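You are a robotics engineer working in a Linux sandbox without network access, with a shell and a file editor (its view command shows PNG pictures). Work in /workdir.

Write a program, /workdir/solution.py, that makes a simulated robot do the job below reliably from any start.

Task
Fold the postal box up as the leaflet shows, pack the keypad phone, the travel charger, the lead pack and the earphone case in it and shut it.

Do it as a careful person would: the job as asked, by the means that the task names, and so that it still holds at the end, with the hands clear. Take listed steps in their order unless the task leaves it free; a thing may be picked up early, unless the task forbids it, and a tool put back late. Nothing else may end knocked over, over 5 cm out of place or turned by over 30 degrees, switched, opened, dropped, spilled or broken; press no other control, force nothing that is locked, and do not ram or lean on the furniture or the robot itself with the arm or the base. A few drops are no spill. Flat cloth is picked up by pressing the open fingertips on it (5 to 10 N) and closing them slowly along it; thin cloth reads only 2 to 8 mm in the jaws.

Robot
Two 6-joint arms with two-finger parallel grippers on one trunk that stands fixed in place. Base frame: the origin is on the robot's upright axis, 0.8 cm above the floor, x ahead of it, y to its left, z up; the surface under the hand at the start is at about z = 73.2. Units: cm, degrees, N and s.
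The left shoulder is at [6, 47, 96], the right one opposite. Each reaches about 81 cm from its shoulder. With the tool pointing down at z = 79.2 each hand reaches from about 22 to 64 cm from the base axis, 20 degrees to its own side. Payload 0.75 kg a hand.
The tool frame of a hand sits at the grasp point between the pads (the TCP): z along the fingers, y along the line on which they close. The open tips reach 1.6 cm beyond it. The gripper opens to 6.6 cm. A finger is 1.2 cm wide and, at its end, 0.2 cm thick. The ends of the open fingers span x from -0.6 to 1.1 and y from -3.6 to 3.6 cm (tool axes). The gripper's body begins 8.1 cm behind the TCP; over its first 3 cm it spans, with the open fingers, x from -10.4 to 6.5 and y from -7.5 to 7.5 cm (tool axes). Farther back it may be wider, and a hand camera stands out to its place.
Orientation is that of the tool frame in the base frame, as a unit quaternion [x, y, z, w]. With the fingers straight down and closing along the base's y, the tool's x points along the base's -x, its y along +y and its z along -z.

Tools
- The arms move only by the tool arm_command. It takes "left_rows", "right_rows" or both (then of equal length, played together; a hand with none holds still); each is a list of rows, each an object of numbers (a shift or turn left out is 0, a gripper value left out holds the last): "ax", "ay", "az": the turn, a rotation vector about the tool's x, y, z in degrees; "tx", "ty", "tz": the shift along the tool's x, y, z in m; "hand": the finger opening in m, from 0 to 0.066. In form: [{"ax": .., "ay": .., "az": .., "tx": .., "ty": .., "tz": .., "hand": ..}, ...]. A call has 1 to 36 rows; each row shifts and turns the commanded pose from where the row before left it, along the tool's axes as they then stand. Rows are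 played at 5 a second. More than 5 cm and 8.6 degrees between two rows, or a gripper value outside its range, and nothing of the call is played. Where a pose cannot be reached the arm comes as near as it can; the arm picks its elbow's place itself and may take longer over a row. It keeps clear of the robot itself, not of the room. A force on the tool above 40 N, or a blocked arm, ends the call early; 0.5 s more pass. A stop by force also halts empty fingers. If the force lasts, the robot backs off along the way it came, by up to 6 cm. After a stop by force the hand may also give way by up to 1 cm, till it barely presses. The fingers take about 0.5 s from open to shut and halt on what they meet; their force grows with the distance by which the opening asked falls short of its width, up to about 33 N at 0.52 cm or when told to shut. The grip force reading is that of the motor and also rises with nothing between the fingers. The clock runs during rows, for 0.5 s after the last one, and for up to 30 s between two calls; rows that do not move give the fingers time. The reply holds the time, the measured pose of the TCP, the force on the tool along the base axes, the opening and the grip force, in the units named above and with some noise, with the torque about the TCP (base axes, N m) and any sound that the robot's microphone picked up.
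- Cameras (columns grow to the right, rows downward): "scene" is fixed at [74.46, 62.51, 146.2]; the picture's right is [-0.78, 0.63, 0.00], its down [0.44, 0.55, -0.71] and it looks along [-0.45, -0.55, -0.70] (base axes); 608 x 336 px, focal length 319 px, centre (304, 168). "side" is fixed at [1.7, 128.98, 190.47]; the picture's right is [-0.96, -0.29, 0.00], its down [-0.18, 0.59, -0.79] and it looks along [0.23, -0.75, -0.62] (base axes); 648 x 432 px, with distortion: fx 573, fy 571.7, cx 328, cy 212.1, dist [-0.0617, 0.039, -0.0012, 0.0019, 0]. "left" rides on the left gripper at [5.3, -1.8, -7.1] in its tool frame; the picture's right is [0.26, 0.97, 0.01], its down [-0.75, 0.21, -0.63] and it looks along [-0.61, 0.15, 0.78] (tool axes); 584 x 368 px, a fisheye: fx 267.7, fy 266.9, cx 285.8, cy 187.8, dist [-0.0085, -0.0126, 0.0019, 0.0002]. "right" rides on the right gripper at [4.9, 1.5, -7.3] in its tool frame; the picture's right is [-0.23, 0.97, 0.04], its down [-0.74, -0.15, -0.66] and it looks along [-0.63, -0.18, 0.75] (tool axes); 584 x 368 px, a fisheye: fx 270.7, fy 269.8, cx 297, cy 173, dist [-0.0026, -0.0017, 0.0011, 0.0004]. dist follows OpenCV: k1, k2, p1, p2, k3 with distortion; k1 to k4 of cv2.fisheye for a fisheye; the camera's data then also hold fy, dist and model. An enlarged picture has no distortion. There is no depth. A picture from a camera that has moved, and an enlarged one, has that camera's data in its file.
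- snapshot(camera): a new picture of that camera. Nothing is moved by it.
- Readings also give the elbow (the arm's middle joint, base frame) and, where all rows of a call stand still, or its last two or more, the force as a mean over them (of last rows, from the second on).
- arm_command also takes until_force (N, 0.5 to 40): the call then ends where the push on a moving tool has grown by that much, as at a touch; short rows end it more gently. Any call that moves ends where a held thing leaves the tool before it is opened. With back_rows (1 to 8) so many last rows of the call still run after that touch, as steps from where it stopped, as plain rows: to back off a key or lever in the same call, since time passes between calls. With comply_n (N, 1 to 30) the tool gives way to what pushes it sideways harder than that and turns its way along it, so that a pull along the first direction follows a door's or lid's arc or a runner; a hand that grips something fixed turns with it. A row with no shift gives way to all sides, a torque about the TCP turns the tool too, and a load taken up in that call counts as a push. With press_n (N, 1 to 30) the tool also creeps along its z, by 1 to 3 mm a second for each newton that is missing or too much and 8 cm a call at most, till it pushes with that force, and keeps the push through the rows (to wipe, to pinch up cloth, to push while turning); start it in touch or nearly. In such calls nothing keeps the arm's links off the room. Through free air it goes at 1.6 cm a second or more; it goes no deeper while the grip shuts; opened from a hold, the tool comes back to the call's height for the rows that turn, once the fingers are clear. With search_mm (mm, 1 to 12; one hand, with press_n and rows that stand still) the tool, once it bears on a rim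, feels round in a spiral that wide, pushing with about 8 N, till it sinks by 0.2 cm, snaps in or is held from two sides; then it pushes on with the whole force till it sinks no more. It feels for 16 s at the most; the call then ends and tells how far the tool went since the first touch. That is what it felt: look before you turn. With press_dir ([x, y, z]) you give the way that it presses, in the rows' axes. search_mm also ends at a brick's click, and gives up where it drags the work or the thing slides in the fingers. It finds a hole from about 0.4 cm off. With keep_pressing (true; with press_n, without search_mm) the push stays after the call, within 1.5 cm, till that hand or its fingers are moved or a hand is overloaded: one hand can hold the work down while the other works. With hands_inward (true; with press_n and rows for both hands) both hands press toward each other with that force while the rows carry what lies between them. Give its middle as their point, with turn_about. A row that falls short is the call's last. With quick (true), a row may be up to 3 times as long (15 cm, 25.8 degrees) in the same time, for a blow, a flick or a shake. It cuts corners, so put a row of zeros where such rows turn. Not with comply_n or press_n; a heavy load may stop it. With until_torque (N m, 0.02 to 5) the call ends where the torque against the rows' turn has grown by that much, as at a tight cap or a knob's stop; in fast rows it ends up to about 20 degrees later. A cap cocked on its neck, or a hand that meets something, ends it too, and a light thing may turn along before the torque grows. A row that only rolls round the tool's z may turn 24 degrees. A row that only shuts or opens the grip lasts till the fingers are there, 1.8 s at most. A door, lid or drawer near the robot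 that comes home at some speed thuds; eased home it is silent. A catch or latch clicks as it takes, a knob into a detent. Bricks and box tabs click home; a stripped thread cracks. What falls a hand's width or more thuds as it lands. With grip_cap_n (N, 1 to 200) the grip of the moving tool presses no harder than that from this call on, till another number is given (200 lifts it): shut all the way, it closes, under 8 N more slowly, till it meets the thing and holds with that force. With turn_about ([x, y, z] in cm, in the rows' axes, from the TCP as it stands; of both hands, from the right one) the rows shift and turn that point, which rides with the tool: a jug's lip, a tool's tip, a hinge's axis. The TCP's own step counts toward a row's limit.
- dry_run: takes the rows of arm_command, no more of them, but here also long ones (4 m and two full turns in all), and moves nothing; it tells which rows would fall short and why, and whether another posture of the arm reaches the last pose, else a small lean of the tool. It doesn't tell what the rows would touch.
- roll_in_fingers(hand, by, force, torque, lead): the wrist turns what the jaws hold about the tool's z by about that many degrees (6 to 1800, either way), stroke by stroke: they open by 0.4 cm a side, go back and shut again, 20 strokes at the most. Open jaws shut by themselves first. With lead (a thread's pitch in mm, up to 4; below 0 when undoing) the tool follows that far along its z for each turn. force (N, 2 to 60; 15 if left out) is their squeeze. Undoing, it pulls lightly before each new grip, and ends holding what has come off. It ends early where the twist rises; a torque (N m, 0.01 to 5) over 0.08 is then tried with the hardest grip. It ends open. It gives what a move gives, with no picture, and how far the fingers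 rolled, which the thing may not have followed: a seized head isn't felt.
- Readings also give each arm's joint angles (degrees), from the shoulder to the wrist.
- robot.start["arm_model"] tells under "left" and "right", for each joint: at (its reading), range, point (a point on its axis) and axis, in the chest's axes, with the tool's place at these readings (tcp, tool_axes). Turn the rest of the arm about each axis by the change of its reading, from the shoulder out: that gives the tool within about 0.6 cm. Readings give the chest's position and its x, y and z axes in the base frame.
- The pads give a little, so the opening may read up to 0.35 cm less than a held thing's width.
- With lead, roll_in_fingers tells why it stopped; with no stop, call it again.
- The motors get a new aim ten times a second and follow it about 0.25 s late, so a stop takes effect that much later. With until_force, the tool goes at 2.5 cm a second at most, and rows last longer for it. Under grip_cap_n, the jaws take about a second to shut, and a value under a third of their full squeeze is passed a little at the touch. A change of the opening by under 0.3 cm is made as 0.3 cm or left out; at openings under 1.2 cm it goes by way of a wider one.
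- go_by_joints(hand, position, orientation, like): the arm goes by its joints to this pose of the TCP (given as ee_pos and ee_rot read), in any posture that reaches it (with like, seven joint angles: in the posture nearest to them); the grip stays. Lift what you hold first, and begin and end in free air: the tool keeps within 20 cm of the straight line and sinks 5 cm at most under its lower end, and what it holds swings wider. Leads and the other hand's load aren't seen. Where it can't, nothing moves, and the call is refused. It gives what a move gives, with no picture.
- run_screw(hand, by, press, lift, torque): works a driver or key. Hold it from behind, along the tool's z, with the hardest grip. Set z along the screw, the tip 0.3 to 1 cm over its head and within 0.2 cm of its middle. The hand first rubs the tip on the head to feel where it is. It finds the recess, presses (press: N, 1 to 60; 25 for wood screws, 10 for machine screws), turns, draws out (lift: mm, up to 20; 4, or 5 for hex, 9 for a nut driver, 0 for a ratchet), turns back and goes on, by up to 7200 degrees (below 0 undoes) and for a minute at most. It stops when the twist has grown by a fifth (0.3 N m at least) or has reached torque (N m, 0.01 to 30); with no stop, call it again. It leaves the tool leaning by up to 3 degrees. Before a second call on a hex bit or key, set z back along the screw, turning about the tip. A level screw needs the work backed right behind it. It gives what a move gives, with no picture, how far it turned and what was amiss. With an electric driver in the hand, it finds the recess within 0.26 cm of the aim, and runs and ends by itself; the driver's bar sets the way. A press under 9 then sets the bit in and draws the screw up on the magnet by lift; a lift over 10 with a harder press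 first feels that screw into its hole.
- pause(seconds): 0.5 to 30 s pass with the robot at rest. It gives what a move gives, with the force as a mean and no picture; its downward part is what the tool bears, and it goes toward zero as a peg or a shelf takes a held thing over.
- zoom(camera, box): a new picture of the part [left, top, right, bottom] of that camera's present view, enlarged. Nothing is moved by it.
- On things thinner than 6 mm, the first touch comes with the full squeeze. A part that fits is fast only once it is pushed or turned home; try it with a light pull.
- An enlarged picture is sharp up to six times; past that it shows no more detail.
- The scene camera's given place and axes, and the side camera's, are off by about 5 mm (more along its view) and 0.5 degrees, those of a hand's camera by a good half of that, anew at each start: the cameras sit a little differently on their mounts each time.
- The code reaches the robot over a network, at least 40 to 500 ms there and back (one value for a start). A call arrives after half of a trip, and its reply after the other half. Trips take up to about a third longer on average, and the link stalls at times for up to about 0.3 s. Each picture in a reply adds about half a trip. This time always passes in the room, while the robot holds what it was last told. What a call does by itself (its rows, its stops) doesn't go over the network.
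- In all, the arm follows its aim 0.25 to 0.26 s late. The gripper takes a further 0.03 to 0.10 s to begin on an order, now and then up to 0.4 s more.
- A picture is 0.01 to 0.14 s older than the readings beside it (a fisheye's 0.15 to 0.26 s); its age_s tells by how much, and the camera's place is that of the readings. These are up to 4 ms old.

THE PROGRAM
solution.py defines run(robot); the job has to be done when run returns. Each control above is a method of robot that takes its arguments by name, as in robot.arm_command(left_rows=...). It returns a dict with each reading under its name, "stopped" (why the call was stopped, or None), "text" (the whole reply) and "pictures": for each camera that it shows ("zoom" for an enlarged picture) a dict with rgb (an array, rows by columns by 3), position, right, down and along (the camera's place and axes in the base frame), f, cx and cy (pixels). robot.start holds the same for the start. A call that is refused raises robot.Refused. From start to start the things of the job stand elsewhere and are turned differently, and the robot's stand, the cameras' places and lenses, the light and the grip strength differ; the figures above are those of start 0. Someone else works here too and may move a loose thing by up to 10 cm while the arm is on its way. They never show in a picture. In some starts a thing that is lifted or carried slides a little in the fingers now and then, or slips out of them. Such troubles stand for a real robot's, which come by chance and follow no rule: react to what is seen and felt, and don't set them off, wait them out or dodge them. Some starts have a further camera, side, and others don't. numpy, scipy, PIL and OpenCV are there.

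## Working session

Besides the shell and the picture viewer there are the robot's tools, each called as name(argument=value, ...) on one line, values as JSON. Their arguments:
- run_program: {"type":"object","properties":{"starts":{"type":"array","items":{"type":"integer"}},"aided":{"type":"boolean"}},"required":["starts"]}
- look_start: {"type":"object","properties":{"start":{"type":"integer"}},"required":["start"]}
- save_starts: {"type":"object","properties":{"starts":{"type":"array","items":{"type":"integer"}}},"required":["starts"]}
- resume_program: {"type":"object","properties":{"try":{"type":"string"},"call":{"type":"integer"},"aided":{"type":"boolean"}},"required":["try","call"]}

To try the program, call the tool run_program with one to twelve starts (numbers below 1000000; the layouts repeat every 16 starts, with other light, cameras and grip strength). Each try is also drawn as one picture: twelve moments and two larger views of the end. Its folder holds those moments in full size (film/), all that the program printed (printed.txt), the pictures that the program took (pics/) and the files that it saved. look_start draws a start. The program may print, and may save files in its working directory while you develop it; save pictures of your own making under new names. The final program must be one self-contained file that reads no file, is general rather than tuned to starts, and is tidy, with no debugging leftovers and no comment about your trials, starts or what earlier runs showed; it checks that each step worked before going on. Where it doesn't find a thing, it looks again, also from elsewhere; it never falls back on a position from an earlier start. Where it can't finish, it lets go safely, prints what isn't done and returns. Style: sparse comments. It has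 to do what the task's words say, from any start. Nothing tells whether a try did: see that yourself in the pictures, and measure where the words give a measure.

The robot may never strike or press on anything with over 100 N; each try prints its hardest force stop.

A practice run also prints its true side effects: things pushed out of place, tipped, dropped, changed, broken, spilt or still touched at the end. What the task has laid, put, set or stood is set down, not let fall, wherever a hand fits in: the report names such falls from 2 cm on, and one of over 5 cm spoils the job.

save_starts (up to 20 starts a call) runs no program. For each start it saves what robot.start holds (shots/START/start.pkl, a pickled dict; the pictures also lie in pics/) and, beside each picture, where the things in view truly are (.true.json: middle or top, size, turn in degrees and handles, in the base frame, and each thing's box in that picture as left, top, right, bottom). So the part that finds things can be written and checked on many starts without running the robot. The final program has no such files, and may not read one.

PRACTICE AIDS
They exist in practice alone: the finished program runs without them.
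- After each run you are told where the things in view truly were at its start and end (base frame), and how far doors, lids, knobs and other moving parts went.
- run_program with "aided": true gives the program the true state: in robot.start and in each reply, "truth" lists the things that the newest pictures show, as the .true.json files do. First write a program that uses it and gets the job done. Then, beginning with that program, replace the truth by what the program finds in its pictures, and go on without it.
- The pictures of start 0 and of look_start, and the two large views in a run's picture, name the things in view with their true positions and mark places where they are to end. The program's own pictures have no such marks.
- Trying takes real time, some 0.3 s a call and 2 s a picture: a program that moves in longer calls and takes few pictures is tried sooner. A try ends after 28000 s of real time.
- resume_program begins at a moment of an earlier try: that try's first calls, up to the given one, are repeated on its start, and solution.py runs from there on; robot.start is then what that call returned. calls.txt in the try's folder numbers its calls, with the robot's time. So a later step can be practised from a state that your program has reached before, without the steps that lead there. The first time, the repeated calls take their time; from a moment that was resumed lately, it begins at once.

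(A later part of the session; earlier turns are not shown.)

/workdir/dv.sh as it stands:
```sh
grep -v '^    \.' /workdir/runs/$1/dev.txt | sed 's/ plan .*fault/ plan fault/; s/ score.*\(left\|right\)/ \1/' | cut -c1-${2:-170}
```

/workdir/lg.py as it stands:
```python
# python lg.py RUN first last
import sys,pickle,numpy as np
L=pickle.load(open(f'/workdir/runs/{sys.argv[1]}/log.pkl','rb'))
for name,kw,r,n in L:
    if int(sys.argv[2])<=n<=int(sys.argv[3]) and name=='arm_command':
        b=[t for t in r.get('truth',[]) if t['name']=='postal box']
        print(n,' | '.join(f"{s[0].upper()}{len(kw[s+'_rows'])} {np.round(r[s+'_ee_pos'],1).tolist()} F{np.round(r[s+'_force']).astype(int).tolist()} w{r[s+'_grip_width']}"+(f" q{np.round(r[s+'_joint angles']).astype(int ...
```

```bash
cd /workdir && bash dv.sh 073_start28 130 | grep -v '^  look [0-9]* \[[^]]*\] [-0-9.]* d0.[012]. ag0...  *$'
```

```text
survey 65 [-0.25  0.22  0.01]
DONE survey 65 t=125 
CK 65 Sweep side+ 171 t=125
 place [41.9 -1.9] -177.0 -> [48.9 -4.1] 173.0 fault 0.2
  item 71 earphone case calls 2 err [-0.4 -0. ] -1 [ 0.  -0.2] box [-15.   33.2] tilt 0
 transfer 71 earphone case [ 58.9 -34.1] -> [ 61.2 -41. ] dx=2.2 dy=-7.0 yaw=0.9 along=-0.0 pitch=-3.4 spin=0.0 flip=180.0 fault=0
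 plan fault=0.2 left
  look 136 [47.5 -4.6] 177.0 d0.06 ag0.92  side+=13/9 front ear+=-1/0 back ear+=-3/0
  look 150 [47.7 -4.6] 177.0 d0.09 ag0.96  side+=12/10 front ear+=-0/0 back ear+=-1/0
CK 150 Sweep side+ 173 t=267
 plan fault=0.0 left
  look 184 [47.7 -4.9] 177.0 d0.07 ag0.93  side+=89/90 front ear+=-40/-39 back ear+=-38/-39
CK 184 Sweep side- 171 t=318
 place [47.7 -4.9] 177.0 -> [41.4  6.7] -157.0 fault 0.3
  item 190 keypad phone calls 2 err [0.3 0.2] 0 [0.3 0.2] box [  6.  -29.9] tilt 0
 transfer 190 keypad phone [43.3 25.2] -> [44.2 38.6] dx=0.9 dy=13.4 yaw=-0.9 along=-0.0 pitch=0.4 spin=180.0 flip=0.0 fault=0.0 l
 plan fault=0.2 left
  look 252 [41.6  6.3] -158.0 d0.12 ag0.87  side-=5/6 front ear-=1/0 back ear-=0/0
  look 264 [41.6  6.1] -158.0 d0.11 ag0.87  side-=25/26 front ear-=0/0 back ear-=1/0
  look 286 [41.6  6.2] -158.0 d0.11 ag0.79  side-=82/82 front ear-=-10/-10 back ear-=-9/-10
DONE raise_sides 286 t=468 side+=86 front ear+=-40 back ear+=-38 side-=82 front ear-=-10 back ear-=-9
CK 286 Tuck back ear+ 163 t=468
 plan fault=0.0 right
  look 312 [41.6  6.2] -158.0 d0.14 ag0.81 UNSURE back ear+=99/85!
  look 314 [41.6  6.2] -158.0 d0.14 ag0.77 UNSURE back ear+=82/85
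  look 316 [41.6  6.2] -158.0 d0.12 ag0.79 UNSURE back ear+=84/85
CK 318 Tuck front ear- 163 t=530
 plan fault=0.0 left
  look 345 [41.5  6. ] -158.0 d0.15 ag0.81  front ear-=81/81 back ear+=89/85!
CK 345 Tuck front ear+ 163 t=578
 place [41.5  6. ] -158.0 -> [45.  -1.5] -173.0 fault 0.0
 plan fault=0.0 left
  look 390 [44.9 -1.4] -172.0 d0.11 ag0.92 UNSURE front ear+=90/85!
  look 392 [44.9 -1.4] -172.0 d0.10 ag0.89 UNSURE front ear+=90/85!
  look 394 [44.9 -1.4] -172.0 d0.08 ag0.88 UNSURE front ear+=91/85!
CK 396 Tuck back ear- 163 t=660
 place [44.9 -1.4] -172.0 -> [44.6  0.5] -178.0 fault 0.0
 plan fault=0.0 right
  look 445 [44.8  0.6] -178.0 d0.14 ag0.88 UNSURE back ear-=85/81
  look 447 [44.8  0.6] -178.0 d0.11 ag0.83  back ear-=80/81
CK 447 Sweep side+ 97 t=736
 plan fault=0.0 right
  look 475 [44.7  0.6] -178.0 d0.11 ag0.89  side+=89/90
CK 475 Sweep side- 97 t=781
 place [44.7  0.6] -178.0 -> [42.3  6.3] -158.0 fault 0.0
 plan fault=0.0 left
  look 525 [42.4  6. ] -159.0 d0.11 ag0.78 UNSURE side-=102/83!
  look 527 [42.4  6. ] -159.0 d0.14 ag0.84  side-=82/83
CK 527 Sweep side- 115 t=854
 plan fault=0.0 left
  look 555 [42.1  5.7] -159.0 d0.19 ag0.83  side-=82/83
CK 555 Sweep side- 133 t=889
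 plan fault=0.0 left
  look 584 [41.6  5.7] -158.0 d0.14 ag0.77  side-=82/83
CK 584 Sweep side- 151 t=928
 plan fault=0.0 left
  look 613 [41.   5.5] -156.0 d0.17 ag0.77  side-=82/83
DONE turn_in_ears 613 t=962 side+=87 front ear+=85 back ear+=83 side-=82 front ear-=80 back ear-=83
CK 613 Hem front 160 t=962
 plan fault=0.0 left
  look 640 [40.8  5.1] -157.0 d0.08 ag0.82  front=1/1 rim=8/8
  look 661 [41.   5.1] -157.0 d0.19 ag0.82  front=4/3 rim=73/73
CK 661 Roll front 89 t=1034
 plan fault=0.1 left
  look 685 [41.   4.9] -157.0 d0.20 ag0.82  front=13/12 inner=4/1
trying again: stopped in row 6 (left hand): the force on the tool passed its limit at 40 N (the readings are from after the stop);
  look 702 [41.3  4.5] -158.0 d0.22 ag0.81  front=47/48 inner=14/7! rim=68/74!
CK 702 Roll front 89 t=1090
 plan fault=0.1 left
  look 713 [41.2  4.5] -158.0 d0.17 ag0.86  inner=14/7! rim=68/74!
trying again: stopped in row 2 (right hand): the force on the tool passed its limit at 40 N (the readings are from after the stop)
  look 736 [41.2  4. ] -158.0 d0.19 ag0.79  front=90/90 inner=68/108! front ear-=78/90! front ear+=80/90!
DONE roll_front_wall 736 t=1142 front=90 rim=67 inner=68 side+=89 front ear+=80 back ear+=86 side-=87 front ear-=78 back ear-=81
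CK 736 Sweep wing+ 172 t=1142
 place [41.2  4. ] -158.0 -> [50.6 16.3] 165.0 fault 0.1
  item 742 lead pack calls 2 err [0.1 0.1] 0 [0.2 0.3] box [-27.   -8.1] tilt 0
 transfer 742 lead pack [63.2 21.7] -> [65.5 31.4] dx=2.3 dy=9.6 yaw=-0.7 along=0.0 pitch=13.9 spin=180.0 flip=180.0 fault=0.0 lef
  look 767 [41.2  4.1] -158.0 d0.20 ag0.77  inner=68/108! front ear-=78/90! front ear+=80/90!
  look 781 [50.6 16.5] 165.0 d0.24 ag0.79  rim=66/70! inner=68/108!
 plan fault=0.0 left
  look 804 [51.5 15.9] 164.0 d0.12 ag0.83  wing+=3/4
  look 816 [52.7 15.6] 162.0 d0.04 ag0.83  wing+=26/27 back ear+=89/85!
  look 838 [52.7 15.6] 162.0 d0.05 ag0.84  wing+=93/94 back ear+=89/85!
CK 838 Sweep wing- 172 t=1302
 plan fault=0.3 right
  look 849 [52.5 15.8] 162.0 d0.11 ag0.81  back ear+=89/85!
  look 862 [52.3 16. ] 162.0 d0.10 ag0.72  wing-=2/6!
  look 875 [52.1 16.2] 162.0 d0.10 ag0.72  wing-=14/18!
  look 896 [52.2 16.1] 163.0 d0.09 ag0.75  wing-=92/92
CK 896 Sweep flap 122 t=1379
 plan fault=0.1 right
  look 907 [52.1 16.2] 163.0 d0.21 ag0.64  inner=70/55!
  look 920 [52.8 17.2] 162.0 d0.19 ag0.65  flap=11/11 inner=69/55!
  look 939 [52.9 17.2] 162.0 d0.17 ag0.65  flap=66/65 back ear+=89/85! inner=70/55!
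DONE fold_lid_edges 939 t=1446 front=93 rim=67 inner=70 flap=66 side+=89 front ear+=80 back ear+=89 wing+=93 side-=86 front ear-=7
CK 939 Lid back 120 t=1446
 place [52.9 17.2] 162.0 -> [46.8  7.5] -171.0 fault 0.0
  look 948 [52.8 17.1] 162.0 d0.18 ag0.57  inner=69/55! rim=68/60! front=93/51! front ear-=76/85! front ear+=80/88!
  look 962 [47.6  6.3] -170.0 d3.51 ag0.56  inner=69/51! rim=65/57! front=83/14! front ear+=78/84! back ear+=89/84! front ear-=74/
 plan fault=0.0 right
  look 972 [48.1  2.9] -170.0 d0.10 ag0.60  front=79/14! inner=69/51! rim=63/57! front ear-=74/79!
trying again: the box has moved
  look 978 [47.6  6.4] -170.0 d3.51 ag0.63 UNSURE back=87/nan lid=97/-0! inner=69/51! front=80/14! rim=62/57! front ear-=73/79! fr
  look 980 [47.5  6.4] -170.0 d3.45 ag0.56 UNSURE back=1/nan lid=5/-0! front ear-=73/79! inner=69/51! front=87/14!
  look 982 [47.5  6.4] -170.0 d3.50 ag0.53 UNSURE back=-0/nan lid=1/-0 inner=69/51! front ear-=72/79! front=88/14! front ear+=79/8
CK 984 Lid back 125 t=1520
 plan fault=0.1 right
  look 993 [47.6  6.5] -170.0 d3.55 ag0.60  front=85/14! inner=68/51! front ear+=78/84!
  look 1005 [47.5  6.5] -170.0 d3.47 ag0.65 UNSURE back=9/nan lid=-6/-0! flap=64/51! front=83/14! inner=68/51! front ear+=77/84!
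  look 1026 [47.5  6.5] -170.0 d3.49 ag0.61 UNSURE back=76/nan lid=98/nan front ear-=70/75! inner=68/51! front=85/14! front ear+=7
  look 1028 [47.5  6.5] -170.0 d3.47 ag0.54 UNSURE back=74/nan lid=99/nan inner=68/51! front ear+=79/84! back ear+=89/84! front ea
  look 1030 [47.5  6.5] -170.0 d3.48 ag0.54 UNSURE back=0/-0 lid=-2/0 back ear+=89/84! inner=68/51! front ear+=78/84! front ear-=7
CK 1032 Lid back 130 t=1617
 place [47.5  6.5] -170.0 -> [41.9  1.6] -169.0 fault 1.0
 plan fault=1.1 right
  look 1044 [47.   7.8] -169.0 d4.90 ag0.47  inner=69/81! front=87/0! rim=57/103! front ear-=66/81! flap=63/51! front ear+=78/91!
  look 1059 [47.   7.8] -169.0 d4.85 ag0.54 UNSURE back=8/-0! lid=-1/0 inner=69/82! front=86/0! rim=57/102! front ear-=64/81! flap
  look 1079 [46.9  7. ] -169.0 d3.86 ag0.51 UNSURE back=5/nan lid=0/0 rim=57/94! inner=69/79! front=89/12! front ear-=62/88! front
  look 1081 [46.9  7.1] -169.0 d3.88 ag0.44 UNSURE back=2/-0 lid=3/nan front ear+=75/93! inner=69/79! front=90/12! back ear+=89/84
  look 1083 [46.9  7. ] -169.0 d3.80 ag0.45 UNSURE back=6/-0! lid=-1/nan back ear+=89/84! front ear-=60/88! front ear+=82/93! inne
CK 1085 Lid back 135 t=1729
 plan fault=0.4 right
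  look 1097 [46.8  7.8] -169.0 d4.87 ag0.40  inner=69/84! front=88/0! rim=56/100! front ear-=60/81! flap=59/52! front ear+=76/89! 
  look 1118 [46.9  6.9] -169.0 d3.94 ag0.45 UNSURE back=4/nan lid=1/0 rim=56/99! inner=69/83! front=80/12! front ear-=60/81! front
  look 1120 [47.7  3. ] -169.0 d0.10 ag0.60  back=2/-0 lid=-3/nan rim=55/99! inner=68/83! front=85/12! front ear-=63/81! front ear
CK 1120 Lid back 140 t=1795
 place [47.7  3. ] -169.0 -> [45.3 -1.7] 177.0 fault 0.6
  look 1130 [47.7  2.9] -169.0 d0.18 ag0.65  back ear+=89/84! inner=68/83! front=83/12! rim=55/99! front ear-=66/81! back ear-=85/
  look 1142 [45.5 -1.7] 178.0 d0.19 ag0.63  back ear+=89/84! inner=68/83! front=82/13! rim=55/98! front ear-=70/84!
 place [45.5 -1.7] 178.0 -> [47.3 13.6] -162.0 fault 1.2
 plan fault=0.7 right
  look 1151 [45.5 -1.6] 178.0 d0.07 ag0.75  inner=68/82! front=86/13! rim=55/96! front ear-=72/87!
  look 1166 [45.5 -1.5] 178.0 d0.02 ag0.71 UNSURE back=12/nan lid=-1/-0 flap=57/53! inner=68/81! front=86/13! rim=56/95! front ear
trying again: stopped in row 7 (left hand): the force on the tool passed its limit at 40 N (the readings are from after the stop);
  look 1181 [45.   2.3] -179.0 d11.83 ag0.36 UNSURE back=61/49! lid=73/0! flap=57/45! back ear-=86/81! wing-=90/74! side+=75/70! f
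  look 1183 [44.9  6. ] -178.0 d7.25 ag0.39 UNSURE back=36/36 lid=47/-2! flap=59/46! back ear-=86/81! side-=66/70! back ear+=89/85
  look 1185 [45.  9.] -178.0 d10.97 ag0.34 UNSURE back=22/36! lid=13/-2! back ear-=84/69! flap=62/43! wing-=88/74! wing+=93/76! fr
DONE raise_back_wall 1187 t=1936 front=86 rim=56 inner=68 back=22 lid=13 flap=62 side+=68 front ear+=86 back ear+=89 wing+=93 side
  item 1190 earphone case calls 3 err [-0.4  0.1] 0 [-0.3 -0.2] box [-14.2  50.8] tilt 0
CK 1190 Put earphone case  t=1944
 plan fault=0.0 right
 transfer 1190 earphone case [ 61.2 -41.2] -> [39.  5.] along=0.1 pitch=-13.0 spin=0.0 flip=180.0 fault=0.0 right
  look 1214 [45.  9.] -178.0 d26.33 ag0.00  
  item 1218 earphone case calls 4 err [-0.   0.2] 0 [-0. -0.] box [6.2 4. ] tilt 0
  item 1220 keypad phone calls 2 err [0.3 0.2] 0 [0.2 0.2] box [ -0.3 -29.7] tilt 0
CK 1220 Put keypad phone  t=1999
 plan fault=0.0 left
 transfer 1220 keypad phone [44.2 38.6] -> [48.4  5. ] along=0.0 pitch=-6.6 spin=180.0 flip=180.0 fault=0.0 left
  look 1244 [46.3  6.4] -175.0 d25.93 ag0.04  
  item 1248 keypad phone calls 4 err [0.1 0.2] 0 [0.2 0.3] box [-2.1  1.5] tilt 0
  item 1250 lead pack calls 2 err [ 0. -0.] 0 [0.2 0.4] box [-21.4 -23.5] tilt 0
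CK 1250 Put lead pack  t=2052
 place [46.3  6.4] -175.0 -> [46.1  6.6] -177.0 fault 0.6
  item 1256 lead pack calls 2 err [0.2 0.1] 0 [0.2 0.3] box [-21.2 -23.4] tilt 0
 place [46.3  6.4] -175.0 -> [45.9  6.1] -176.0 fault 0.6
  item 1263 lead pack calls 3 err [ 0.2 -0. ] 0 [0.2 0.3] box [-21.2 -23.5] tilt 0
 place [46.3  6.4] -175.0 -> [44.8  5.5] -171.0 fault 0.5
  look 1272 [46.3  6.4] -175.0 d25.93 ag0.00  
  look 1285 [44.8  5.5] -171.0 d24.19 ag0.00  
  item 1287 lead pack calls 2 err [0.1 0.1] 0 [0.3 0.3] box [-24.6 -22.4] tilt 0
 plan fault=1.7 left
 transfer 1287 lead pack [65.5 31.5] -> [48.9  9.2] along=0.1 pitch=5.7 spin=180.0 flip=0.0 fault=1.7 left
  TEXT 1305 left hand  1 (row 1: the arm can't take that pose from this posture; short by 0.0 cm and 3.0 degrees)
  look 1311 [44.8  5.5] -171.0 d24.14 ag0.00  
Traceback (most recent call last):
  File "solution.py", line 1862, in pack
    if not self.check_packed(name):
           ~~~~~~~~~~~~~~~~~^^^^^^
  File "solution.py", line 1852, in check_packed
    item = self.locate(name)
  File "solution.py", line 1926, in locate
    n=s.robot.n;it=super().locate(name);t=s.robot.truth.get(name)
                   ~~~~~~~~~~~~~~^^^^^^
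  File "solution.py", line 1470, in locate
    raise Failed(f'the {name} is not to be found')
<run_path>.Failed: the lead pack is not to be found
```

```bash
cd /workdir && for s in 19 24; do bash dv.sh 073_start$s 130 | grep -v '^  look [0-9]* \[[^]]*\] [-0-9.]* d0.[012]. ag0...  *$'; done
```

```text
DONE survey 71 t=150 
CK 71 Sweep side- 171 t=150
 plan fault=0.0 left
  look 82 [38.8 10.5] -179.0 d0.47 ag0.80  
  look 95 [38.6 10.3] -179.0 d0.48 ag0.77  side-=6/6 front ear-=-0/0 back ear-=-0/0
  look 107 [38.1 10. ] 180.0 d0.48 ag0.75  side-=21/21 front ear-=-1/0 back ear-=-0/0
  look 130 [38.1 10.1] 180.0 d0.49 ag0.78  side-=85/85 front ear-=-20/-20 back ear-=-20/-20
CK 130 Sweep side+ 171 t=237
 place [38.1 10.1] 180.0 -> [43.8  7.1] -163.0 fault 0.1
  item 136 travel charger calls 2 err [-0.2 -0.5] 0 [-0.  -0.1] box [-21.7  34. ] tilt 0
 transfer 136 travel charger [ 59.7 -24. ] -> [ 53.3 -34.4] dx=-6.4 dy=-10.4 yaw=1.4 along=-0.0 pitch=1.9 spin=180.0 flip=0.0 faul
trying again: the fingers do not get round the travel charger
  look 150 [38.1 10.2] 180.0 d0.49 ag0.83  side+=27/nan front ear+=-5/0! back ear+=-2/nan
CK 150 Sweep side+ 173 t=271
 place [38.1 10.2] 180.0 -> [39.8 10.6] -152.0 fault 0.1
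  look 159 [38.1 10.1] 180.0 d0.45 ag0.82  
  look 171 [39.7 10.4] -152.0 d0.41 ag0.79  
 plan fault=0.0 right
  look 182 [39.6 10.5] -152.0 d0.36 ag0.66  side+=26/0! front ear+=-5/0!
  look 201 [39.6 10.5] -152.0 d0.46 ag0.83  side+=1/0 front ear+=-2/0 back ear+=-1/0
CK 201 Sweep side+ 175 t=349
 place [39.6 10.5] -152.0 -> [44.6  8.7] -159.0 fault 0.2
  item 209 lead pack calls 4 err [-0.2 -0.3] 0 [0.3 0.3] box [-17.  -20.6] tilt 0
 transfer 209 lead pack [44.9 36.7] -> [45.4 40. ] dx=0.5 dy=3.3 yaw=0.1 along=0.0 pitch=0.1 spin=180.0 flip=180.0 fault=0.0 left
  item 229 travel charger calls 2 err [-0.2 -0.6] 0 [ 0.1 -0.4] box [-1.5 39.8] tilt 0
 transfer 229 travel charger [ 59.7 -23.9] -> [ 53.8 -33.3] dx=-5.8 dy=-9.4 yaw=1.7 along=-0.0 pitch=1.9 spin=180.0 flip=0.0 fault
  look 253 [39.6 10.5] -152.0 d0.45 ag0.85  
  look 265 [44.7  8.9] -159.0 d0.52 ag0.90  
 plan fault=0.0 right
  look 274 [44.7  8.9] -159.0 d0.54 ag0.92  
  look 288 [45.  9.] -159.0 d0.51 ag0.90  side+=5/5 front ear+=0/0 back ear+=-1/0
  look 300 [45.1  8.9] -158.0 d0.49 ag0.89  side+=18/19 front ear+=1/0 back ear+=-0/0
  look 323 [45.2  9. ] -158.0 d0.45 ag0.86  side+=89/90 front ear+=-38/-39 back ear+=-38/-39
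DONE raise_sides 323 t=556 side+=89 front ear+=-38 back ear+=-38 side-=83 front ear-=-21 back ear-=-20
CK 323 Tuck front ear- 163 t=556
 place [45.2  9. ] -158.0 -> [42.8  5.7] -162.0 fault 0.0
  look 333 [45.2  8.9] -158.0 d0.43 ag0.89  
  look 347 [44.3  7.5] -159.0 d0.49 ag0.90  
 plan fault=0.0 left
  look 358 [44.3  7.5] -159.0 d0.40 ag0.89  
  look 372 [44.3  7.4] -160.0 d0.48 ag0.87 UNSURE front ear-=86/82
  look 374 [44.3  7.5] -160.0 d0.49 ag0.86 UNSURE front ear-=86/82!
  look 376 [44.3  7.5] -160.0 d0.51 ag0.86 UNSURE front ear-=108/82!
CK 378 Tuck back ear+ 163 t=654
 plan fault=0.0 right
  look 390 [44.3  7.5] -160.0 d0.46 ag0.86  front ear-=108/82!
  look 405 [44.3  7.5] -159.0 d0.45 ag0.81  back ear+=85/84 front ear-=108/82!
CK 405 Tuck front ear+ 163 t=703
 plan fault=0.0 left
  look 416 [44.3  7.5] -159.0 d0.41 ag0.85  
  look 430 [44.2  7.4] -160.0 d0.45 ag0.83 UNSURE front ear+=86/86 front ear-=106/82!
  look 432 [44.2  7.4] -160.0 d0.47 ag0.80 UNSURE front ear+=86/86 front ear-=103/82!
  look 434 [44.2  7.4] -160.0 d0.45 ag0.80 UNSURE front ear+=86/86 front ear-=98/82!
CK 436 Tuck back ear- 163 t=761
 place [44.2  7.4] -160.0 -> [41.5 -4.1] -167.0 fault 0.1
  item 442 travel charger calls 2 err [-0.3 -0.5] 0 [ 0.  -0.6] box [ 5.3 41.3] tilt 0
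 transfer 442 travel charger [ 53.7 -33.2] -> [ 52.1 -45. ] dx=-1.6 dy=-11.8 yaw=1.6 along=0.0 pitch=-0.4 spin=180.0 flip=180.0 fa
  look 466 [44.3  7.4] -160.0 d0.47 ag0.86  front ear-=99/82!
  look 476 [41.6 -3.8] -166.0 d0.47 ag0.77  front ear-=100/82!
 plan fault=0.2 right
  look 488 [41.6 -3.8] -166.0 d0.52 ag0.73  front ear-=100/82!
  look 503 [41.6 -3.8] -166.0 d0.47 ag0.72 UNSURE back ear-=79/80 front ear-=100/82!
  look 505 [41.6 -3.8] -166.0 d0.48 ag0.70  back ear-=80/80 front ear-=100/82!
CK 505 Sweep side+ 97 t=882
 plan fault=0.0 right
  look 516 [41.6 -3.8] -166.0 d0.48 ag0.72  front ear-=100/82!
  look 532 [41.6 -3.8] -166.0 d0.51 ag0.79  side+=90/91 front ear-=101/82!
CK 532 Sweep side- 97 t=924
 plan fault=0.0 left
  look 542 [41.5 -3.9] -166.0 d0.52 ag0.71  front ear-=104/82!
  look 557 [41.4 -3.8] -166.0 d0.51 ag0.66  side-=86/86 front ear-=107/82!
DONE turn_in_ears 557 t=967 side+=90 front ear+=85 back ear+=85 side-=86 front ear-=107 back ear-=80
CK 557 Hem front 160 t=967
 plan fault=0.0 left
  look 568 [41.4 -3.8] -166.0 d0.55 ag0.68  front ear-=107/82!
  look 580 [41.4 -3.8] -167.0 d0.49 ag0.64  front=-1/0 rim=2/0 front ear-=107/82!
  look 595 [41.4 -3.9] -167.0 d0.58 ag0.64  front=10/11 rim=3/1 front ear-=107/82!
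  look 615 [41.5 -3.9] -167.0 d0.47 ag0.77  front=33/33 rim=5/3 front ear-=108/82!
CK 615 Hem front 163 t=1062
 plan fault=0.0 left
  look 626 [41.4 -4.1] -167.0 d0.40 ag0.62  front ear-=108/82!
  look 645 [41.4 -4.2] -167.0 d0.42 ag0.71  front=37/39 rim=9/3! front ear-=108/82!
CK 645 Hem front 166 t=1108
 plan fault=0.0 left
  look 657 [41.3 -4.3] -167.0 d0.47 ag0.70  rim=10/3! front ear-=109/82!
  look 676 [41.2 -4.3] -167.0 d0.46 ag0.71  front=42/42 rim=4/3 front ear-=109/82!
CK 676 Hem front 169 t=1155
 plan fault=0.0 left
  look 687 [41.2 -4.3] -167.0 d0.59 ag0.63  front ear-=109/82!
  look 706 [41.2 -4.5] -167.0 d0.42 ag0.63  front=44/43 rim=4/3 front ear-=109/82!
CK 706 Hem front 172 t=1203
 plan fault=0.0 left
  look 717 [41.3 -4.4] -167.0 d0.53 ag0.65  front ear-=109/82!
  look 736 [41.3 -4.5] -167.0 d0.44 ag0.68  front=46/46 rim=6/3 front ear-=110/82!
Traceback (most recent call last):
  File "solution.py", line 1957, in main
    Dev(robot).go()
    ~~~~~~~~~~~~~^^
  File "solution.py", line 1949, in go
    getattr(s,s.step)();print('DONE',s.step,s.robot.n,'t=%.0f'%s.reply['clock'],' '.join('%s=%.0f'%kv for kv in s.box.angles.items
    ~~~~~~~~~~~~~~~~~^^
  File "solution.py", line 1833, in roll_front_wall
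    self.fold(['rim'], 62, self.sweep, lambda name, tries: Hem(self.box, ON_BASE, 160 + 3 * tries))
    ~~~~~~~~~^^^^^^^^^^^^^^^^^^^^^^^^^^^^^^^^^^^^^^^^^^^^^^^^^^^^^^^^^^^^^^^^^^^^^^^^^^^^^^^^^^^^^^
  File "solution.py", line 1821, in fold
    raise Failed(f'the {name} does not stay folded')
<run_path>.Failed: the rim does not stay folded
survey 64 [-0.08  0.22 -0.02]
DONE survey 64 t=130 
CK 64 Sweep side+ 171 t=130
 place [45.2 -1.1] 169.0 -> [48.2 -4.7] 164.0 fault 0.0
 plan fault=0.0 left
  look 115 [48.8 -5.1] 164.0 d0.06 ag0.89  side+=5/5 front ear+=0/0 back ear+=-1/0
  look 126 [49.3 -5.4] 162.0 d0.02 ag0.89  side+=17/17 front ear+=0/0 back ear+=0/0
  look 149 [49.4 -5.4] 162.0 d0.01 ag0.88  side+=87/88 front ear+=-38/-36 back ear+=-35/-36
CK 149 Sweep side- 171 t=263
 place [49.4 -5.4] 162.0 -> [ 42.2 -14.2] 172.0 fault 0.5
  item 171 lead pack calls 18 err [-0.   0.1] 1 [0.2 0.4] box [ 5.  42.2] tilt 0
 transfer 171 lead pack [ 31.8 -44.1] -> [ 32.7 -57.1] dx=0.9 dy=-13.0 yaw=-2.6 along=0.0 pitch=-1.0 spin=0.0 flip=0.0 fault=0.0 r
  item 193 travel charger calls 2 err [-0.   0.2] -1 [0. 0.] box [-8.1 42.2] tilt 0
 transfer 193 travel charger [ 44.3 -48.1] -> [ 43.2 -57.1] dx=-1.1 dy=-9.0 yaw=2.1 along=-0.0 pitch=0.6 spin=180.0 flip=0.0 fault
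 plan fault=0.2 right
  look 257 [ 42.  -13.9] 173.0 d0.06 ag0.85  side-=6/6 front ear-=0/0 back ear-=-0/0
  look 269 [ 41.9 -13.8] 173.0 d0.16 ag0.87  side-=23/24 front ear-=0/0 back ear-=-1/0
  look 291 [ 41.8 -14.1] 172.0 d0.12 ag0.78  side-=82/83 front ear-=-12/-12 back ear-=-11/-12
DONE raise_sides 291 t=488 side+=86 front ear+=-38 back ear+=-35 side-=82 front ear-=-12 back ear-=-11
CK 291 Tuck front ear+ 163 t=488
 plan fault=0.0 left
  look 316 [ 41.8 -14.1] 172.0 d0.09 ag0.76 UNSURE front ear+=34/85! side+=85/79!
  look 318 [ 41.7 -14. ] 172.0 d0.10 ag0.72 UNSURE front ear+=88/85 side+=84/79!
  look 320 [ 41.7 -14. ] 172.0 d0.10 ag0.69 UNSURE front ear+=87/85 side+=84/79!
CK 322 Tuck back ear+ 163 t=551
 plan fault=0.0 right
  look 333 [ 41.7 -13.9] 172.0 d0.04 ag0.73  side+=84/79!
  look 348 [ 41.7 -13.9] 172.0 d0.03 ag0.76 UNSURE back ear+=76/83! side+=87/81!
  look 350 [ 41.7 -13.9] 172.0 d0.06 ag0.72 UNSURE back ear+=77/83! side+=87/81! front ear+=79/85!
  look 352 [ 41.7 -13.9] 172.0 d0.06 ag0.71  back ear+=77/83! side+=86/81! front ear+=77/85!
CK 352 Tuck back ear- 163 t=605
 plan fault=0.0 right
  look 363 [ 41.7 -13.8] 172.0 d0.07 ag0.81  front ear+=77/85!
  look 378 [ 41.6 -13.7] 172.0 d0.05 ag0.80  back ear-=82/82 front ear+=77/85!
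CK 378 Tuck front ear- 163 t=648
 place [ 41.6 -13.7] 172.0 -> [45.4 -3.1] -168.0 fault 0.0
  look 388 [ 41.8 -13.7] 172.0 d0.13 ag0.71  front ear+=77/85!
  look 402 [45.8 -3.1] -169.0 d0.09 ag0.76  front ear+=77/85!
 plan fault=0.0 left
  look 413 [45.8 -3.1] -169.0 d0.05 ag0.79  front ear+=77/85!
  look 428 [45.8 -3.2] -169.0 d0.11 ag0.82  front ear-=81/80 front ear+=76/85!
CK 428 Tuck front ear+ 165 t=724
 plan fault=0.0 left
  look 439 [45.8 -3.2] -169.0 d0.10 ag0.78  front ear+=76/85!
  look 453 [45.8 -3.2] -169.0 d0.13 ag0.81 UNSURE front ear+=38/88!
  look 455 [45.8 -3.2] -169.0 d0.11 ag0.76 UNSURE front ear+=43/88!
  look 457 [45.8 -3.2] -169.0 d0.12 ag0.71 UNSURE front ear+=48/88!
CK 459 Tuck front ear+ 167 t=769
 plan fault=0.0 left
  look 470 [45.7 -3.3] -169.0 d0.12 ag0.76  front ear+=48/88!
  look 485 [45.7 -3.4] -169.0 d0.09 ag0.81 UNSURE front ear+=43/91!
  look 487 [45.7 -3.3] -169.0 d0.06 ag0.79 UNSURE front ear+=36/91!
  look 489 [45.7 -3.3] -169.0 d0.05 ag0.77 UNSURE front ear+=36/91!
CK 491 Tuck front ear+ 169 t=818
 plan fault=0.0 left
  look 502 [45.6 -3.4] -169.0 d0.16 ag0.79  front ear+=36/91!
  look 517 [45.6 -3.5] -169.0 d0.10 ag0.79 UNSURE front ear+=39/93!
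  look 519 [45.6 -3.5] -169.0 d0.08 ag0.77 UNSURE front ear+=41/93!
  look 521 [45.6 -3.5] -169.0 d0.09 ag0.74 UNSURE front ear+=41/93!
CK 523 Tuck front ear+ 171 t=866
 plan fault=0.0 left
  look 534 [45.6 -3.5] -169.0 d0.10 ag0.81  front ear+=41/93!
  look 548 [45.6 -3.5] -169.0 d0.12 ag0.82 UNSURE front ear+=40/95!
  look 550 [45.6 -3.5] -169.0 d0.14 ag0.81 UNSURE front ear+=11/95!
  look 552 [45.6 -3.5] -169.0 d0.14 ag0.82 UNSURE front ear+=11/95!
Traceback (most recent call last):
  File "solution.py", line 1957, in main
    Dev(robot).go()
    ~~~~~~~~~~~~~^^
  File "solution.py", line 1949, in go
    getattr(s,s.step)();print('DONE',s.step,s.robot.n,'t=%.0f'%s.reply['clock'],' '.join('%s=%.0f'%kv for kv in s.box.angles.items
    ~~~~~~~~~~~~~~~~~^^
  File "solution.py", line 1829, in turn_in_ears
    self.fold(EARS, 78, self.tuck, lambda name, tries: Tuck(self.box, name, ON_BASE, 163 + 2 * tries))
    ~~~~~~~~~^^^^^^^^^^^^^^^^^^^^^^^^^^^^^^^^^^^^^^^^^^^^^^^^^^^^^^^^^^^^^^^^^^^^^^^^^^^^^^^^^^^^^^^^^
  File "solution.py", line 1821, in fold
    raise Failed(f'the {name} does not stay folded')
<run_path>.Failed: the front ear+ does not stay folded
```

```bash
cd /workdir && cat > nt.sh <<'E'
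awk -v a=$2 -v b=$3 '/^ plan/{pl=$0} ($1=="."||$1=="look") && $2>=a && $2<=b {if(pl!=""){print pl;pl=""} print}' /workdir/runs/$1/dev.txt | tr -s ' ' | cut -c1-${4:-200}
E
bash nt.sh 073_start22 76 125; bash nt.sh 073_start22 176 219
```

```text
 plan along=-2.0 pitch=-16.0 lean=-22.5 last_lean=-2.0 spin=0.0 hx=-6.2 hy=0.4 hturn=-204.5 hlean=-17.3 hpitch=1.7 fault=0.0 score=0.4 right
 look 76 [42.5 5. ] -170.0 d0.11 ag0.94 
 . 81 e [-0. 0.4 0.1] w 6.6 m0.0 box [0.1 0. 0. ] 0 0 
 . 82 side+ 10/5 e [ 0. 0.4 -0.3] w 6.6 m0.0 box [-0. -0.1 0. ] 0 0 
 . 83 side+ 23/15 e [-0.5 0.8 -0.4] w 6.6 m0.8 box [-0.6 0.1 0. ] 1 0 
 . 84 side+ 31/4 e [-3.5 2.1 1. ] w 6.6 m1.2 box [-0.6 0.1 0. ] 1 0 
 . 85 e [0. 0. 0.3] w 6.6 m0.0 box [-0.6 0.1 0. ] 1 0 
 look 89 [43.2 5.1] -169.0 d0.09 ag0.95 side+=4/4 front ear+=0/0 back ear+=0/0
 . 94 e [-0.2 0.6 -0.2] w 6.6 m0.0 box [-0. 0. 0.] 0 0 
 . 95 side+ 10/10 e [-0.4 0.5 -0.2] w 6.6 m0.0 box [-0.2 -0. 0. ] 0 0 
 . 96 side+ 23/29 e [-1.8 1.3 0.1] w 6.6 m0.4 box [-1.2 0.2 0. ] 2 0 
 . 97 side+ 31/32 e [-1.6 1.4 -0.3] w 6.6 m-1.1 box [-1.2 0.2 0. ] 2 0 
 . 98 e [ 0.1 -0.2 0.4] w 6.6 m0.0 box [-1.2 0.2 0. ] 2 0 
 look 102 [44.5 5.2] -166.0 d0.13 ag0.95 side+=12/12 front ear+=0/0 back ear+=-2/0
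 . 107 side+ 22/18 e [ 0.2 0.3 -0.2] w 6.6 m0.0 box [0. 0. 0.] 0 0 
 . 108 side+ 42/35 e [ 0.4 0.3 -0.3] w 6.6 m0.6 box [0. 0. 0.] 0 0 
 . 109 side+ 62/61 e [0.1 0.1 0.1] w 6.6 m1.3 box [0. 0. 0.] 0 0 
 . 110 side+ 81/84 e [-0.2 0.1 0.3] w 6.6 m1.3 box [0. 0. 0.] 0 0 
 . 111 side+ 101/106 e [-0.5 0.1 0.4] w 5.64 m1.0 box [0. 0. 0.] 0 0 
 . 112 side+ 121/127 e [-0.7 0.2 0.3] w 3.82 m0.6 box [0. 0. 0.] 0 0 
 . 113 side+ 141/138 e [-0.5 0.3 0.6] w 3.04 m0.0 box [0. 0. 0.] 0 0 
 . 114 side+ 161/142 e [-0.2 -0. 1.2] w 3.04 m0.3 box [-0.2 -0. 0. ] 0 0 
 . 115 side+ 171/146 e [-0.2 -0.1 1.6] w 3.04 m2.9 box [-0.3 -0.1 0. ] 0 0 
 . 116 side+ 171/149 e [-0.3 -0.1 1.4] w 3.0 m7.1 box [-0.3 -0.1 0. ] 0 0 
 . 117 side+ 171/154 e [-0.4 -0.1 1.2] w 2.96 m10.9 box [-0.3 -0.1 0. ] 0 0 
 . 118 side+ 79/87 e [ 0.1 0.1 -0.2] w 6.6 m0.0 box [-0.3 -0.1 0. ] 0 0 
 look 125 [44.9 5.3] -166.0 d0.06 ag0.91 side+=86/87 front ear+=-30/-32 back ear+=-30/-32
 plan along=-0.6 pitch=-22.1 lean=-31.6 last_lean=-8.7 spin=0.0 hx=3.7 hy=-1.8 hturn=80.3 hlean=17.3 hpitch=14.4 fault=0.1 score=0.3 left
 look 176 [38.3 5.5] -134.0 d0.04 ag0.89 
 . 181 e [ 0.1 -0. 0. ] w 6.6 m0.0 box [ 0. -0. 0.] -1 0 
 . 182 side- 10/10 e [0.1 0.2 0.1] w 6.6 m0.0 box [0.2 0.1 0. ] -1 0 
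 . 183 side- 23/3 e [6.3 0.4 0.4] w 6.56 m-0.2 box [0.2 0.1 0. ] -1 0 
 . 184 e [ 0. -0. -0.1] w 6.56 m0.0 box [0.2 0.1 0. ] -1 0 
 look 188 [38.3 5.3] -134.0 d0.06 ag0.86 side-=4/3 front ear-=1/0 back ear-=-0/0
 . 192 e [2.1 0.2 0.3] w 6.6 m0.0 box [-0. -0.1 0. ] 0 0 
 . 193 side- 10/47 e [3.3 0.5 0.3] w 6.6 m0.0 box [-0. -0.1 0. ] 0 0 
 . 194 e [ 0. -0. -0.] w 6.56 m0.0 box [-0. -0.1 0. ] 0 0 
 look 198 [38.3 5.2] -135.0 d0.11 ag0.85 side-=23/22 front ear-=-0/0 back ear-=-1/0
 . 202 side- 33/30 e [-0.3 0.1 -0.2] w 6.6 m0.0 box [-0.1 -0.1 0. ] -1 0 
 . 203 side- 53/48 e [-0.4 0.1 -0.2] w 6.6 m0.4 box [-0.1 -0.1 0. ] -1 0 
 . 204 side- 72/70 e [-0.2 0. 0.1] w 6.6 m0.9 box [-0. -0. 0.] -1 0 
 . 205 side- 92/96 e [0.3 0.1 0.2] w 6.6 m1.1 box [-0. -0. 0.] -1 0 
 . 206 side- 112/121 e [0.8 0.1 0.3] w 4.7 m0.7 box [ 0.1 -0.1 0. ] -1 0 
 . 207 side- 132/135 e [0.7 0.1 0.4] w 3.04 m-0.0 box [ 0.1 -0.1 0. ] -1 0 
 . 208 side- 151/138 e [-0.2 0.3 0.7] w 3.04 m-0.5 box [ 0.1 -0.1 0. ] -1 0 
 . 209 side- 171/144 e [-0.6 0.5 1.2] w 3.02 m1.0 box [ 0.1 -0.1 0. ] -1 0 
 . 210 side- 171/146 e [-0.6 0.5 1.1] w 3.04 m5.2 box [ 0.1 -0.1 0. ] -1 0 
 . 211 side- 171/147 e [-0.5 0.5 1. ] w 3.04 m8.9 box [ 0.1 -0.1 0. ] -1 0 
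 . 212 side- 79/83 e [-0.1 -0. -0. ] w 6.6 m0.0 box [ 0.1 -0.1 0. ] -1 0 
 look 219 [38.3 5.2] -135.0 d0.14 ag0.88 side-=82/83 front ear-=-11/-11 back ear-=-11/-11
```

```bash
cd /workdir && bash nt.sh 073_start22 710 797 150; bash nt.sh 073_start22 898 933 150;  bash nt.sh 073_start22 975 997 150
```

```text
 plan along=1.3 pitch=-9.0 lean=-27.4 last_lean=-12.5 spin=0.0 hx=-2.5 hy=20.6 hturn=-97.1 hlean=11.9 hpitch=23.8 fault=0.0 score=0.2 right
 look 710 [33.8 20.7] -138.0 d0.06 ag0.74 side+=83/89! inner=106/96!
 . 715 e [-0.1 0.5 0. ] w 6.6 m0.0 box [-0. -0.2 -0. ] 0 0 
 . 716 wing+ 10/1 e [-0.1 0.5 -0.5] w 6.6 m0.0 box [-0. -0.2 -0. ] 0 0 
 . 717 wing+ 23/11 e [ 0. 0.6 -0.7] w 6.6 m1.3 box [-0. -0.2 -0. ] 0 0 
 . 718 wing+ 31/0 e [-1.5 1.3 1.2] w 6.56 m2.8 box [-0. -0.2 -0. ] 0 0 
 . 719 e [0.2 0.2 0.1] w 6.56 m0.0 box [-0. -0.2 -0. ] 0 0 
 look 723 [33.8 20.7] -138.0 d0.20 ag0.71 wing+=0/0 inner=107/96!
 . 728 e [-0.1 0.1 0. ] w 6.6 m0.0 box [-0. -0.2 -0. ] 0 0 
 . 729 wing+ 10/4 e [-0.3 0.1 -0.3] w 6.6 m0.0 box [-0.3 -0.2 -0. ] 0 0 
 . 730 wing+ 23/14 e [-0.3 0.1 -0.4] w 6.6 m0.7 box [-0.4 -0.2 -0. ] 1 0 
 . 731 wing+ 31/0 e [-1.7 0.7 1.8] w 6.56 m1.4 box [-0.4 -0.2 -0. ] 1 0 
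 . 732 e [ 0. -0.3 0.3] w 6.56 m0.0 box [-0.4 -0.2 -0. ] 1 0 
 look 736 [34.1 21. ] -138.0 d0.16 ag0.71 wing+=0/0 inner=108/96!
 . 741 e [-0.7 0.6 0.1] w 6.6 m0.0 box [-0.3 -0.2 -0. ] 1 0 
 . 742 wing+ 10/8 e [-0.7 0.6 0.1] w 6.6 m0.0 box [-0.4 -0.1 -0. ] 1 0 
 . 743 wing+ 23/14 e [-0.5 0.6 -0.4] w 6.6 m-0.4 box [-0.4 -0.1 -0. ] 1 0 
 . 744 wing+ 31/1 e [-1.4 1.2 1.2] w 6.56 m0.0 box [-0.4 -0.1 -0. ] 1 0 
 . 745 e [-0.1 0. 0.2] w 6.56 m0.0 box [-0.4 -0.1 -0. ] 1 0 
 look 749 [34.3 21.2] -136.0 d0.12 ag0.71 wing+=1/1 inner=109/96!
 . 754 e [-0.2 0.3 0. ] w 6.6 m0.0 box [-0.1 -0.2 -0. ] 0 0 
 . 755 wing+ 10/2 e [-0.1 0.3 -0.5] w 6.6 m0.0 box [-0.2 -0.1 -0. ] 0 0 
 . 756 wing+ 23/12 e [-0.4 0.5 -0.4] w 6.6 m1.3 box [-0.4 -0.2 -0. ] 1 0 
 . 757 wing+ 31/1 e [-1.7 0.9 1.5] w 6.56 m1.8 box [-0.3 -0.1 -0. ] 1 0 
 . 758 e [-0.1 -0.1 0.1] w 6.56 m0.0 box [-0.3 -0.1 -0. ] 1 0 
 look 762 [34.6 21.5] -136.0 d0.11 ag0.70 wing+=1/1 inner=109/96!
 look 772 [34.6 21.8] -135.0 d0.09 ag0.74 wing+=1/1 back ear+=88/83! side+=82/89! inner=110/96!
 plan along=-0.3 pitch=-9.3 lean=-29.2 last_lean=-11.2 spin=0.0 hx=-2.6 hy=20.9 hturn=78.4 hlean=-14.1 hpitch=-23.5 fault=0.0 score=0.1 right
 look 782 [34.6 21.8] -135.0 d0.12 ag0.76 back ear+=89/83! side+=79/89!
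 . 787 e [-0.2 0.2 0. ] w 6.6 m0.0 box [-0.1 -0.1 -0. ] 0 0 
 . 788 wing+ 10/2 e [-0.1 0.2 -0.5] w 6.6 m0.0 box [-0.1 -0.2 -0. ] 0 0 
 . 789 wing+ 23/8 e [ 0. 0.2 -1. ] w 6.6 m1.3 box [-0.1 -0.2 -0. ] 1 0 
 . 790 wing+ 31/20 e [-0. 0.3 -0.7] w 6.6 m3.5 box [-0.1 -0.2 -0. ] 1 0 
 . 791 wing+ 31/22 e [-0.1 0.3 -0.6] w 6.6 m4.8 box [-0.1 -0.2 -0. ] 1 0 
 . 792 wing+ 31/40 e [-0.8 0.3 0.1] w 6.6 m5.8 box [-0.1 -0.2 -0. ] 1 0 
 . 793 e [ 0. -0.1 -0. ] w 6.56 m0.0 box [-0.1 -0.2 -0. ] 1 0 
 look 797 [34.6 21.9] -134.0 d0.09 ag0.75 wing+=19/19 back ear+=89/83! side+=80/89!
 plan along=-0.5 pitch=3.0 lean=-24.6 last_lean=-9.9 spin=180.0 hx=1.1 hy=19.7 hturn=159.7 hlean=-23.5 hpitch=-22.6 fault=0.2 score=0.4 right
 look 898 [50.3 13.9] 157.0 d0.10 ag0.93 inner=111/96!
 . 903 e [ 0.2 -0.3 -0. ] w 6.6 m0.0 box [ 0.3 -0.2 -0. ] 0 0 
 . 904 flap 10/5 e [ 0.2 -0.4 -0.3] w 6.6 m0.0 box [ 0.4 -0.4 -0. ] 0 0 
 . 905 flap 23/0 e [ 1.4 -2.8 1.5] w 6.48 m0.8 box [ 0.8 -0. -0. ] 0 0 
 . 906 e [ 0. 0.1 -0.1] w 6.48 m0.0 box [ 0.8 -0. -0. ] 0 0 
 look 910 [49.7 14.3] 158.0 d0.08 ag0.91 flap=0/0 inner=111/96!
 . 915 e [ 0.5 -1.1 0.3] w 6.6 m0.0 box [ 0.2 -1.1 -0. ] 0 0 
 . 916 flap 10/0 e [ 0.5 -1.3 0.6] w 6.5 m0.0 box [ 0.2 -1.2 -0. ] 0 0 
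 . 917 flap 23/0 e [ 1.3 -2.7 1.5] w 6.48 m-2.5 box [ 0.3 -0.8 -0. ] 0 0 
 . 918 e [-0.2 0.1 0.3] w 6.48 m0.0 box [ 0.3 -0.8 -0. ] 0 0 
 look 922 [49.8 15.2] 158.0 d0.11 ag0.93 flap=-0/0 back ear-=73/78! inner=111/96!
 . 927 e [ 1.1 -3. 1.7] w 6.48 m0.0 box [ 0.4 -2.3 -0. ] -1 0 
 . 928 flap 10/0 e [ 1.3 -3.4 2.2] w 6.48 m0.0 box [ 0.4 -2.1 -0. ] -1 0 
 . 929 e [ 0. -0.1 0.1] w 6.48 m0.0 box [ 0.4 -2.1 -0. ] -1 0 
 look 933 [50.4 17.4] 157.0 d0.12 ag0.94 flap=-0/0 back ear-=74/78! inner=111/96!
 plan along=-1.9 pitch=-10.7 lean=-30.7 last_lean=-15.7 spin=180.0 hx=-1.3 hy=18.2 hturn=-96.7 hlean=-6.9 hpitch=33.6 fault=0.0 score=0.3 right
 look 975 [45.7 20.6] 163.0 d0.07 ag0.91 inner=111/96!
 . 978 e [ 0.8 -0.6 0. ] w 6.6 m0.0 box [ 0.1 -0.5 -0. ] -1 0 
 . 979 flap 10/2 e [ 0.7 -0.5 -0.5] w 6.6 m0.0 box [ 0.1 -0.5 -0. ] -1 0 
 . 980 flap 23/18 e [ 0.5 -0.6 -0.2] w 6.6 m1.1 box [ 0.2 -0.7 -0. ] 0 0 
 . 981 flap 31/4 e [ 1.9 -2.5 1.3] w 6.48 m0.9 box [ 0.2 -0.7 -0. ] 0 0 
 . 982 e [-0. 0.1 -0.2] w 6.48 m0.0 box [ 0.3 -0.7 -0. ] 0 0 
 look 986 [45.7 21.4] 164.0 d0.06 ag0.93 flap=5/4 inner=111/96!
 . 991 e [ 0.7 -0.8 -0.2] w 6.6 m0.0 box [-0.3 -0.8 -0. ] -1 0 
 . 992 flap 10/54 e [ 1.2 -2.9 1.9] w 6.56 m0.0 box [-0.3 -1.3 -0. ] -1 0 
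 . 993 e [ 0.1 -0.3 0.4] w 6.48 m0.0 box [-0.3 -1.3 -0. ] -2 0 
 look 997 [46.4 22.6] 162.0 d0.05 ag0.93 flap=24/24 inner=111/96!
```

```bash
cd /workdir && python lg.py 073_start22 785 793 | cut -c1-120;  python lg.py 073_start22 713 718 | cut -c1-120; bash nt.sh 073_start22 798 813 70;  bash nt.sh 073_start22 854 866 70
```

```text
785 R1 [41.7, -2.6, 78.1] F[-6, -7, 3] w6.56 box ([34.6, 21.7, 75.0], -135.0)
786 R4 [41.7, -2.4, 76.9] F[-10, -12, 3] w6.56 box ([34.6, 21.7, 75.0], -135.0)
787 L14 [51.1, 9.3, 76.5] F[8, 1, 19] w0.0 | R14 [41.3, -2.7, 77.9] F[-1, -2, 2] w6.6 box ([34.6, 21.7, 75.0], -135.0)
788 L6 [51.1, 9.3, 76.5] F[12, 0, 17] w0.0 | R6 [41.3, -2.7, 78.0] F[-6, -7, -7] w6.6 box ([34.6, 21.8, 75.0], -135.0)
789 L6 [51.0, 9.3, 76.5] F[2, 6, 18] w0.0 | R6 [41.4, -2.6, 78.3] F[-11, -11, -10] w6.6 box ([34.6, 21.8, 75.0], -134.0)
790 L4 [51.0, 9.4, 76.5] F[1, 4, 25] w0.0 | R4 [41.6, -2.5, 79.2] F[-14, -15, -4] w6.6 box ([34.6, 21.8, 75.0], -134.0)
791 L1 [51.0, 9.4, 76.5] F[-1, 7, 23] w0.0 | R1 [41.7, -2.4, 79.3] F[-15, -14, -3] w6.6 box ([34.6, 21.8, 75.0], -134.0)
792 L1 [51.0, 9.3, 76.5] F[10, 1, 21] w0.0 | R1 [42.2, -1.9, 79.9] F[-4, -4, -7] w6.6 box ([34.6, 21.8, 75.0], -134.0)
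793 L8 [51.0, 9.3, 76.6] F[-3, -2, 29] w0.0 | R8 [41.5, -2.5, 76.9] F[-11, -12, 3] w6.56 box ([34.6, 21.8, 75.0], -134.0
713 R1 [38.0, -3.0, 77.9] F[-4, -6, 1] w6.56 box ([33.8, 20.5, 75.0], -138.0)
714 R4 [38.1, -3.0, 77.0] F[-7, -11, 4] w6.56 box ([33.8, 20.5, 75.0], -138.0)
715 L13 [48.7, 7.4, 76.3] F[13, -2, 17] w0.0 | R13 [38.0, -3.2, 77.9] F[-4, -2, 4] w6.6 box ([33.7, 20.6, 75.0], -138.0)
716 L6 [48.7, 7.5, 76.4] F[11, 1, 15] w0.0 | R6 [38.0, -3.1, 77.9] F[-8, -4, -9] w6.6 box ([33.7, 20.6, 75.0], -138.0)
717 L6 [48.6, 7.5, 76.3] F[6, 4, 15] w0.0 | R6 [38.2, -3.1, 78.6] F[-11, -8, -11] w6.6 box ([33.7, 20.6, 75.0], -138.0)
718 L4 [48.5, 7.4, 76.3] F[6, 0, 23] w0.0 | R4 [40.1, -2.4, 81.1] F[-4, -4, -1] w6.56 box ([33.7, 20.6, 75.0], -138.0)
 plan along=-0.3 pitch=-9.3 lean=-29.2 last_lean=-11.2 spin=0.0 hx=-2.
 . 802 wing+ 29/27 e [ 0.2 0.1 -0.1] w 6.6 m0.0 box [-0. -0.1 -0. ] 0 
 . 803 wing+ 49/43 e [ 0.4 0.1 -0.3] w 6.6 m0.3 box [-0. -0.1 -0. ] 0 
 . 804 wing+ 69/70 e [0. 0.1 0.2] w 6.6 m1.4 box [-0. -0.1 -0. ] 0 0 
 . 805 wing+ 89/93 e [-0.2 0.2 0.4] w 6.6 m1.4 box [-0. -0.1 -0. ] 0 0
 . 806 wing+ 109/111 e [-0.4 0.2 0.6] w 4.94 m0.7 box [-0. -0.1 -0. ] 
 . 807 wing+ 129/128 e [-0.4 0.2 0.6] w 3.08 m-0.3 box [-0. -0.1 -0. ]
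 . 808 wing+ 149/142 e [-0.3 0.2 0.6] w 3.08 m-0.2 box [-0. -0.1 -0. ]
 . 809 wing+ 169/162 e [-0.2 0.3 0.4] w 3.04 m1.1 box [-0. -0.1 -0. ] 
 . 810 wing+ 174/170 e [-0.1 0.4 0.2] w 3.02 m2.2 box [-0. -0.1 -0. ] 
 . 811 wing+ 174/172 e [-0.1 0.3 0.1] w 3.02 m2.8 box [-0. -0.1 -0. ] 
 . 812 wing+ 80/93 e [ 0.1 0.1 -0.4] w 6.4 m0.0 box [-0. -0.1 -0. ] 0 
 plan along=1.4 pitch=35.0 lean=-29.1 last_lean=-13.0 spin=0.0 hx=4.6 
 . 858 e [0.1 0.1 0.1] w 6.6 m0.0 box [ 0. 0.1 -0. ] 0 0 
 . 859 wing- 10/11 e [0. 0. 0.1] w 6.58 m0.0 box [ 0.2 0. -0. ] 0 0 
 . 860 wing- 23/29 e [0.3 0. 0.1] w 6.56 m-0.1 box [ 0.2 0. -0. ] 0 0 
 . 861 wing- 31/58 e [ 2.2 -0.8 -0.3] w 6.48 m-0.4 box [ 0.2 0. -0. ] 
 . 862 e [-0.1 0.2 -0.3] w 6.4 m0.0 box [ 0.2 0. -0. ] 0 0 
 look 866 [50.4 13.8] 157.0 d0.11 ag0.92 wing-=28/27 inner=111/96!
```

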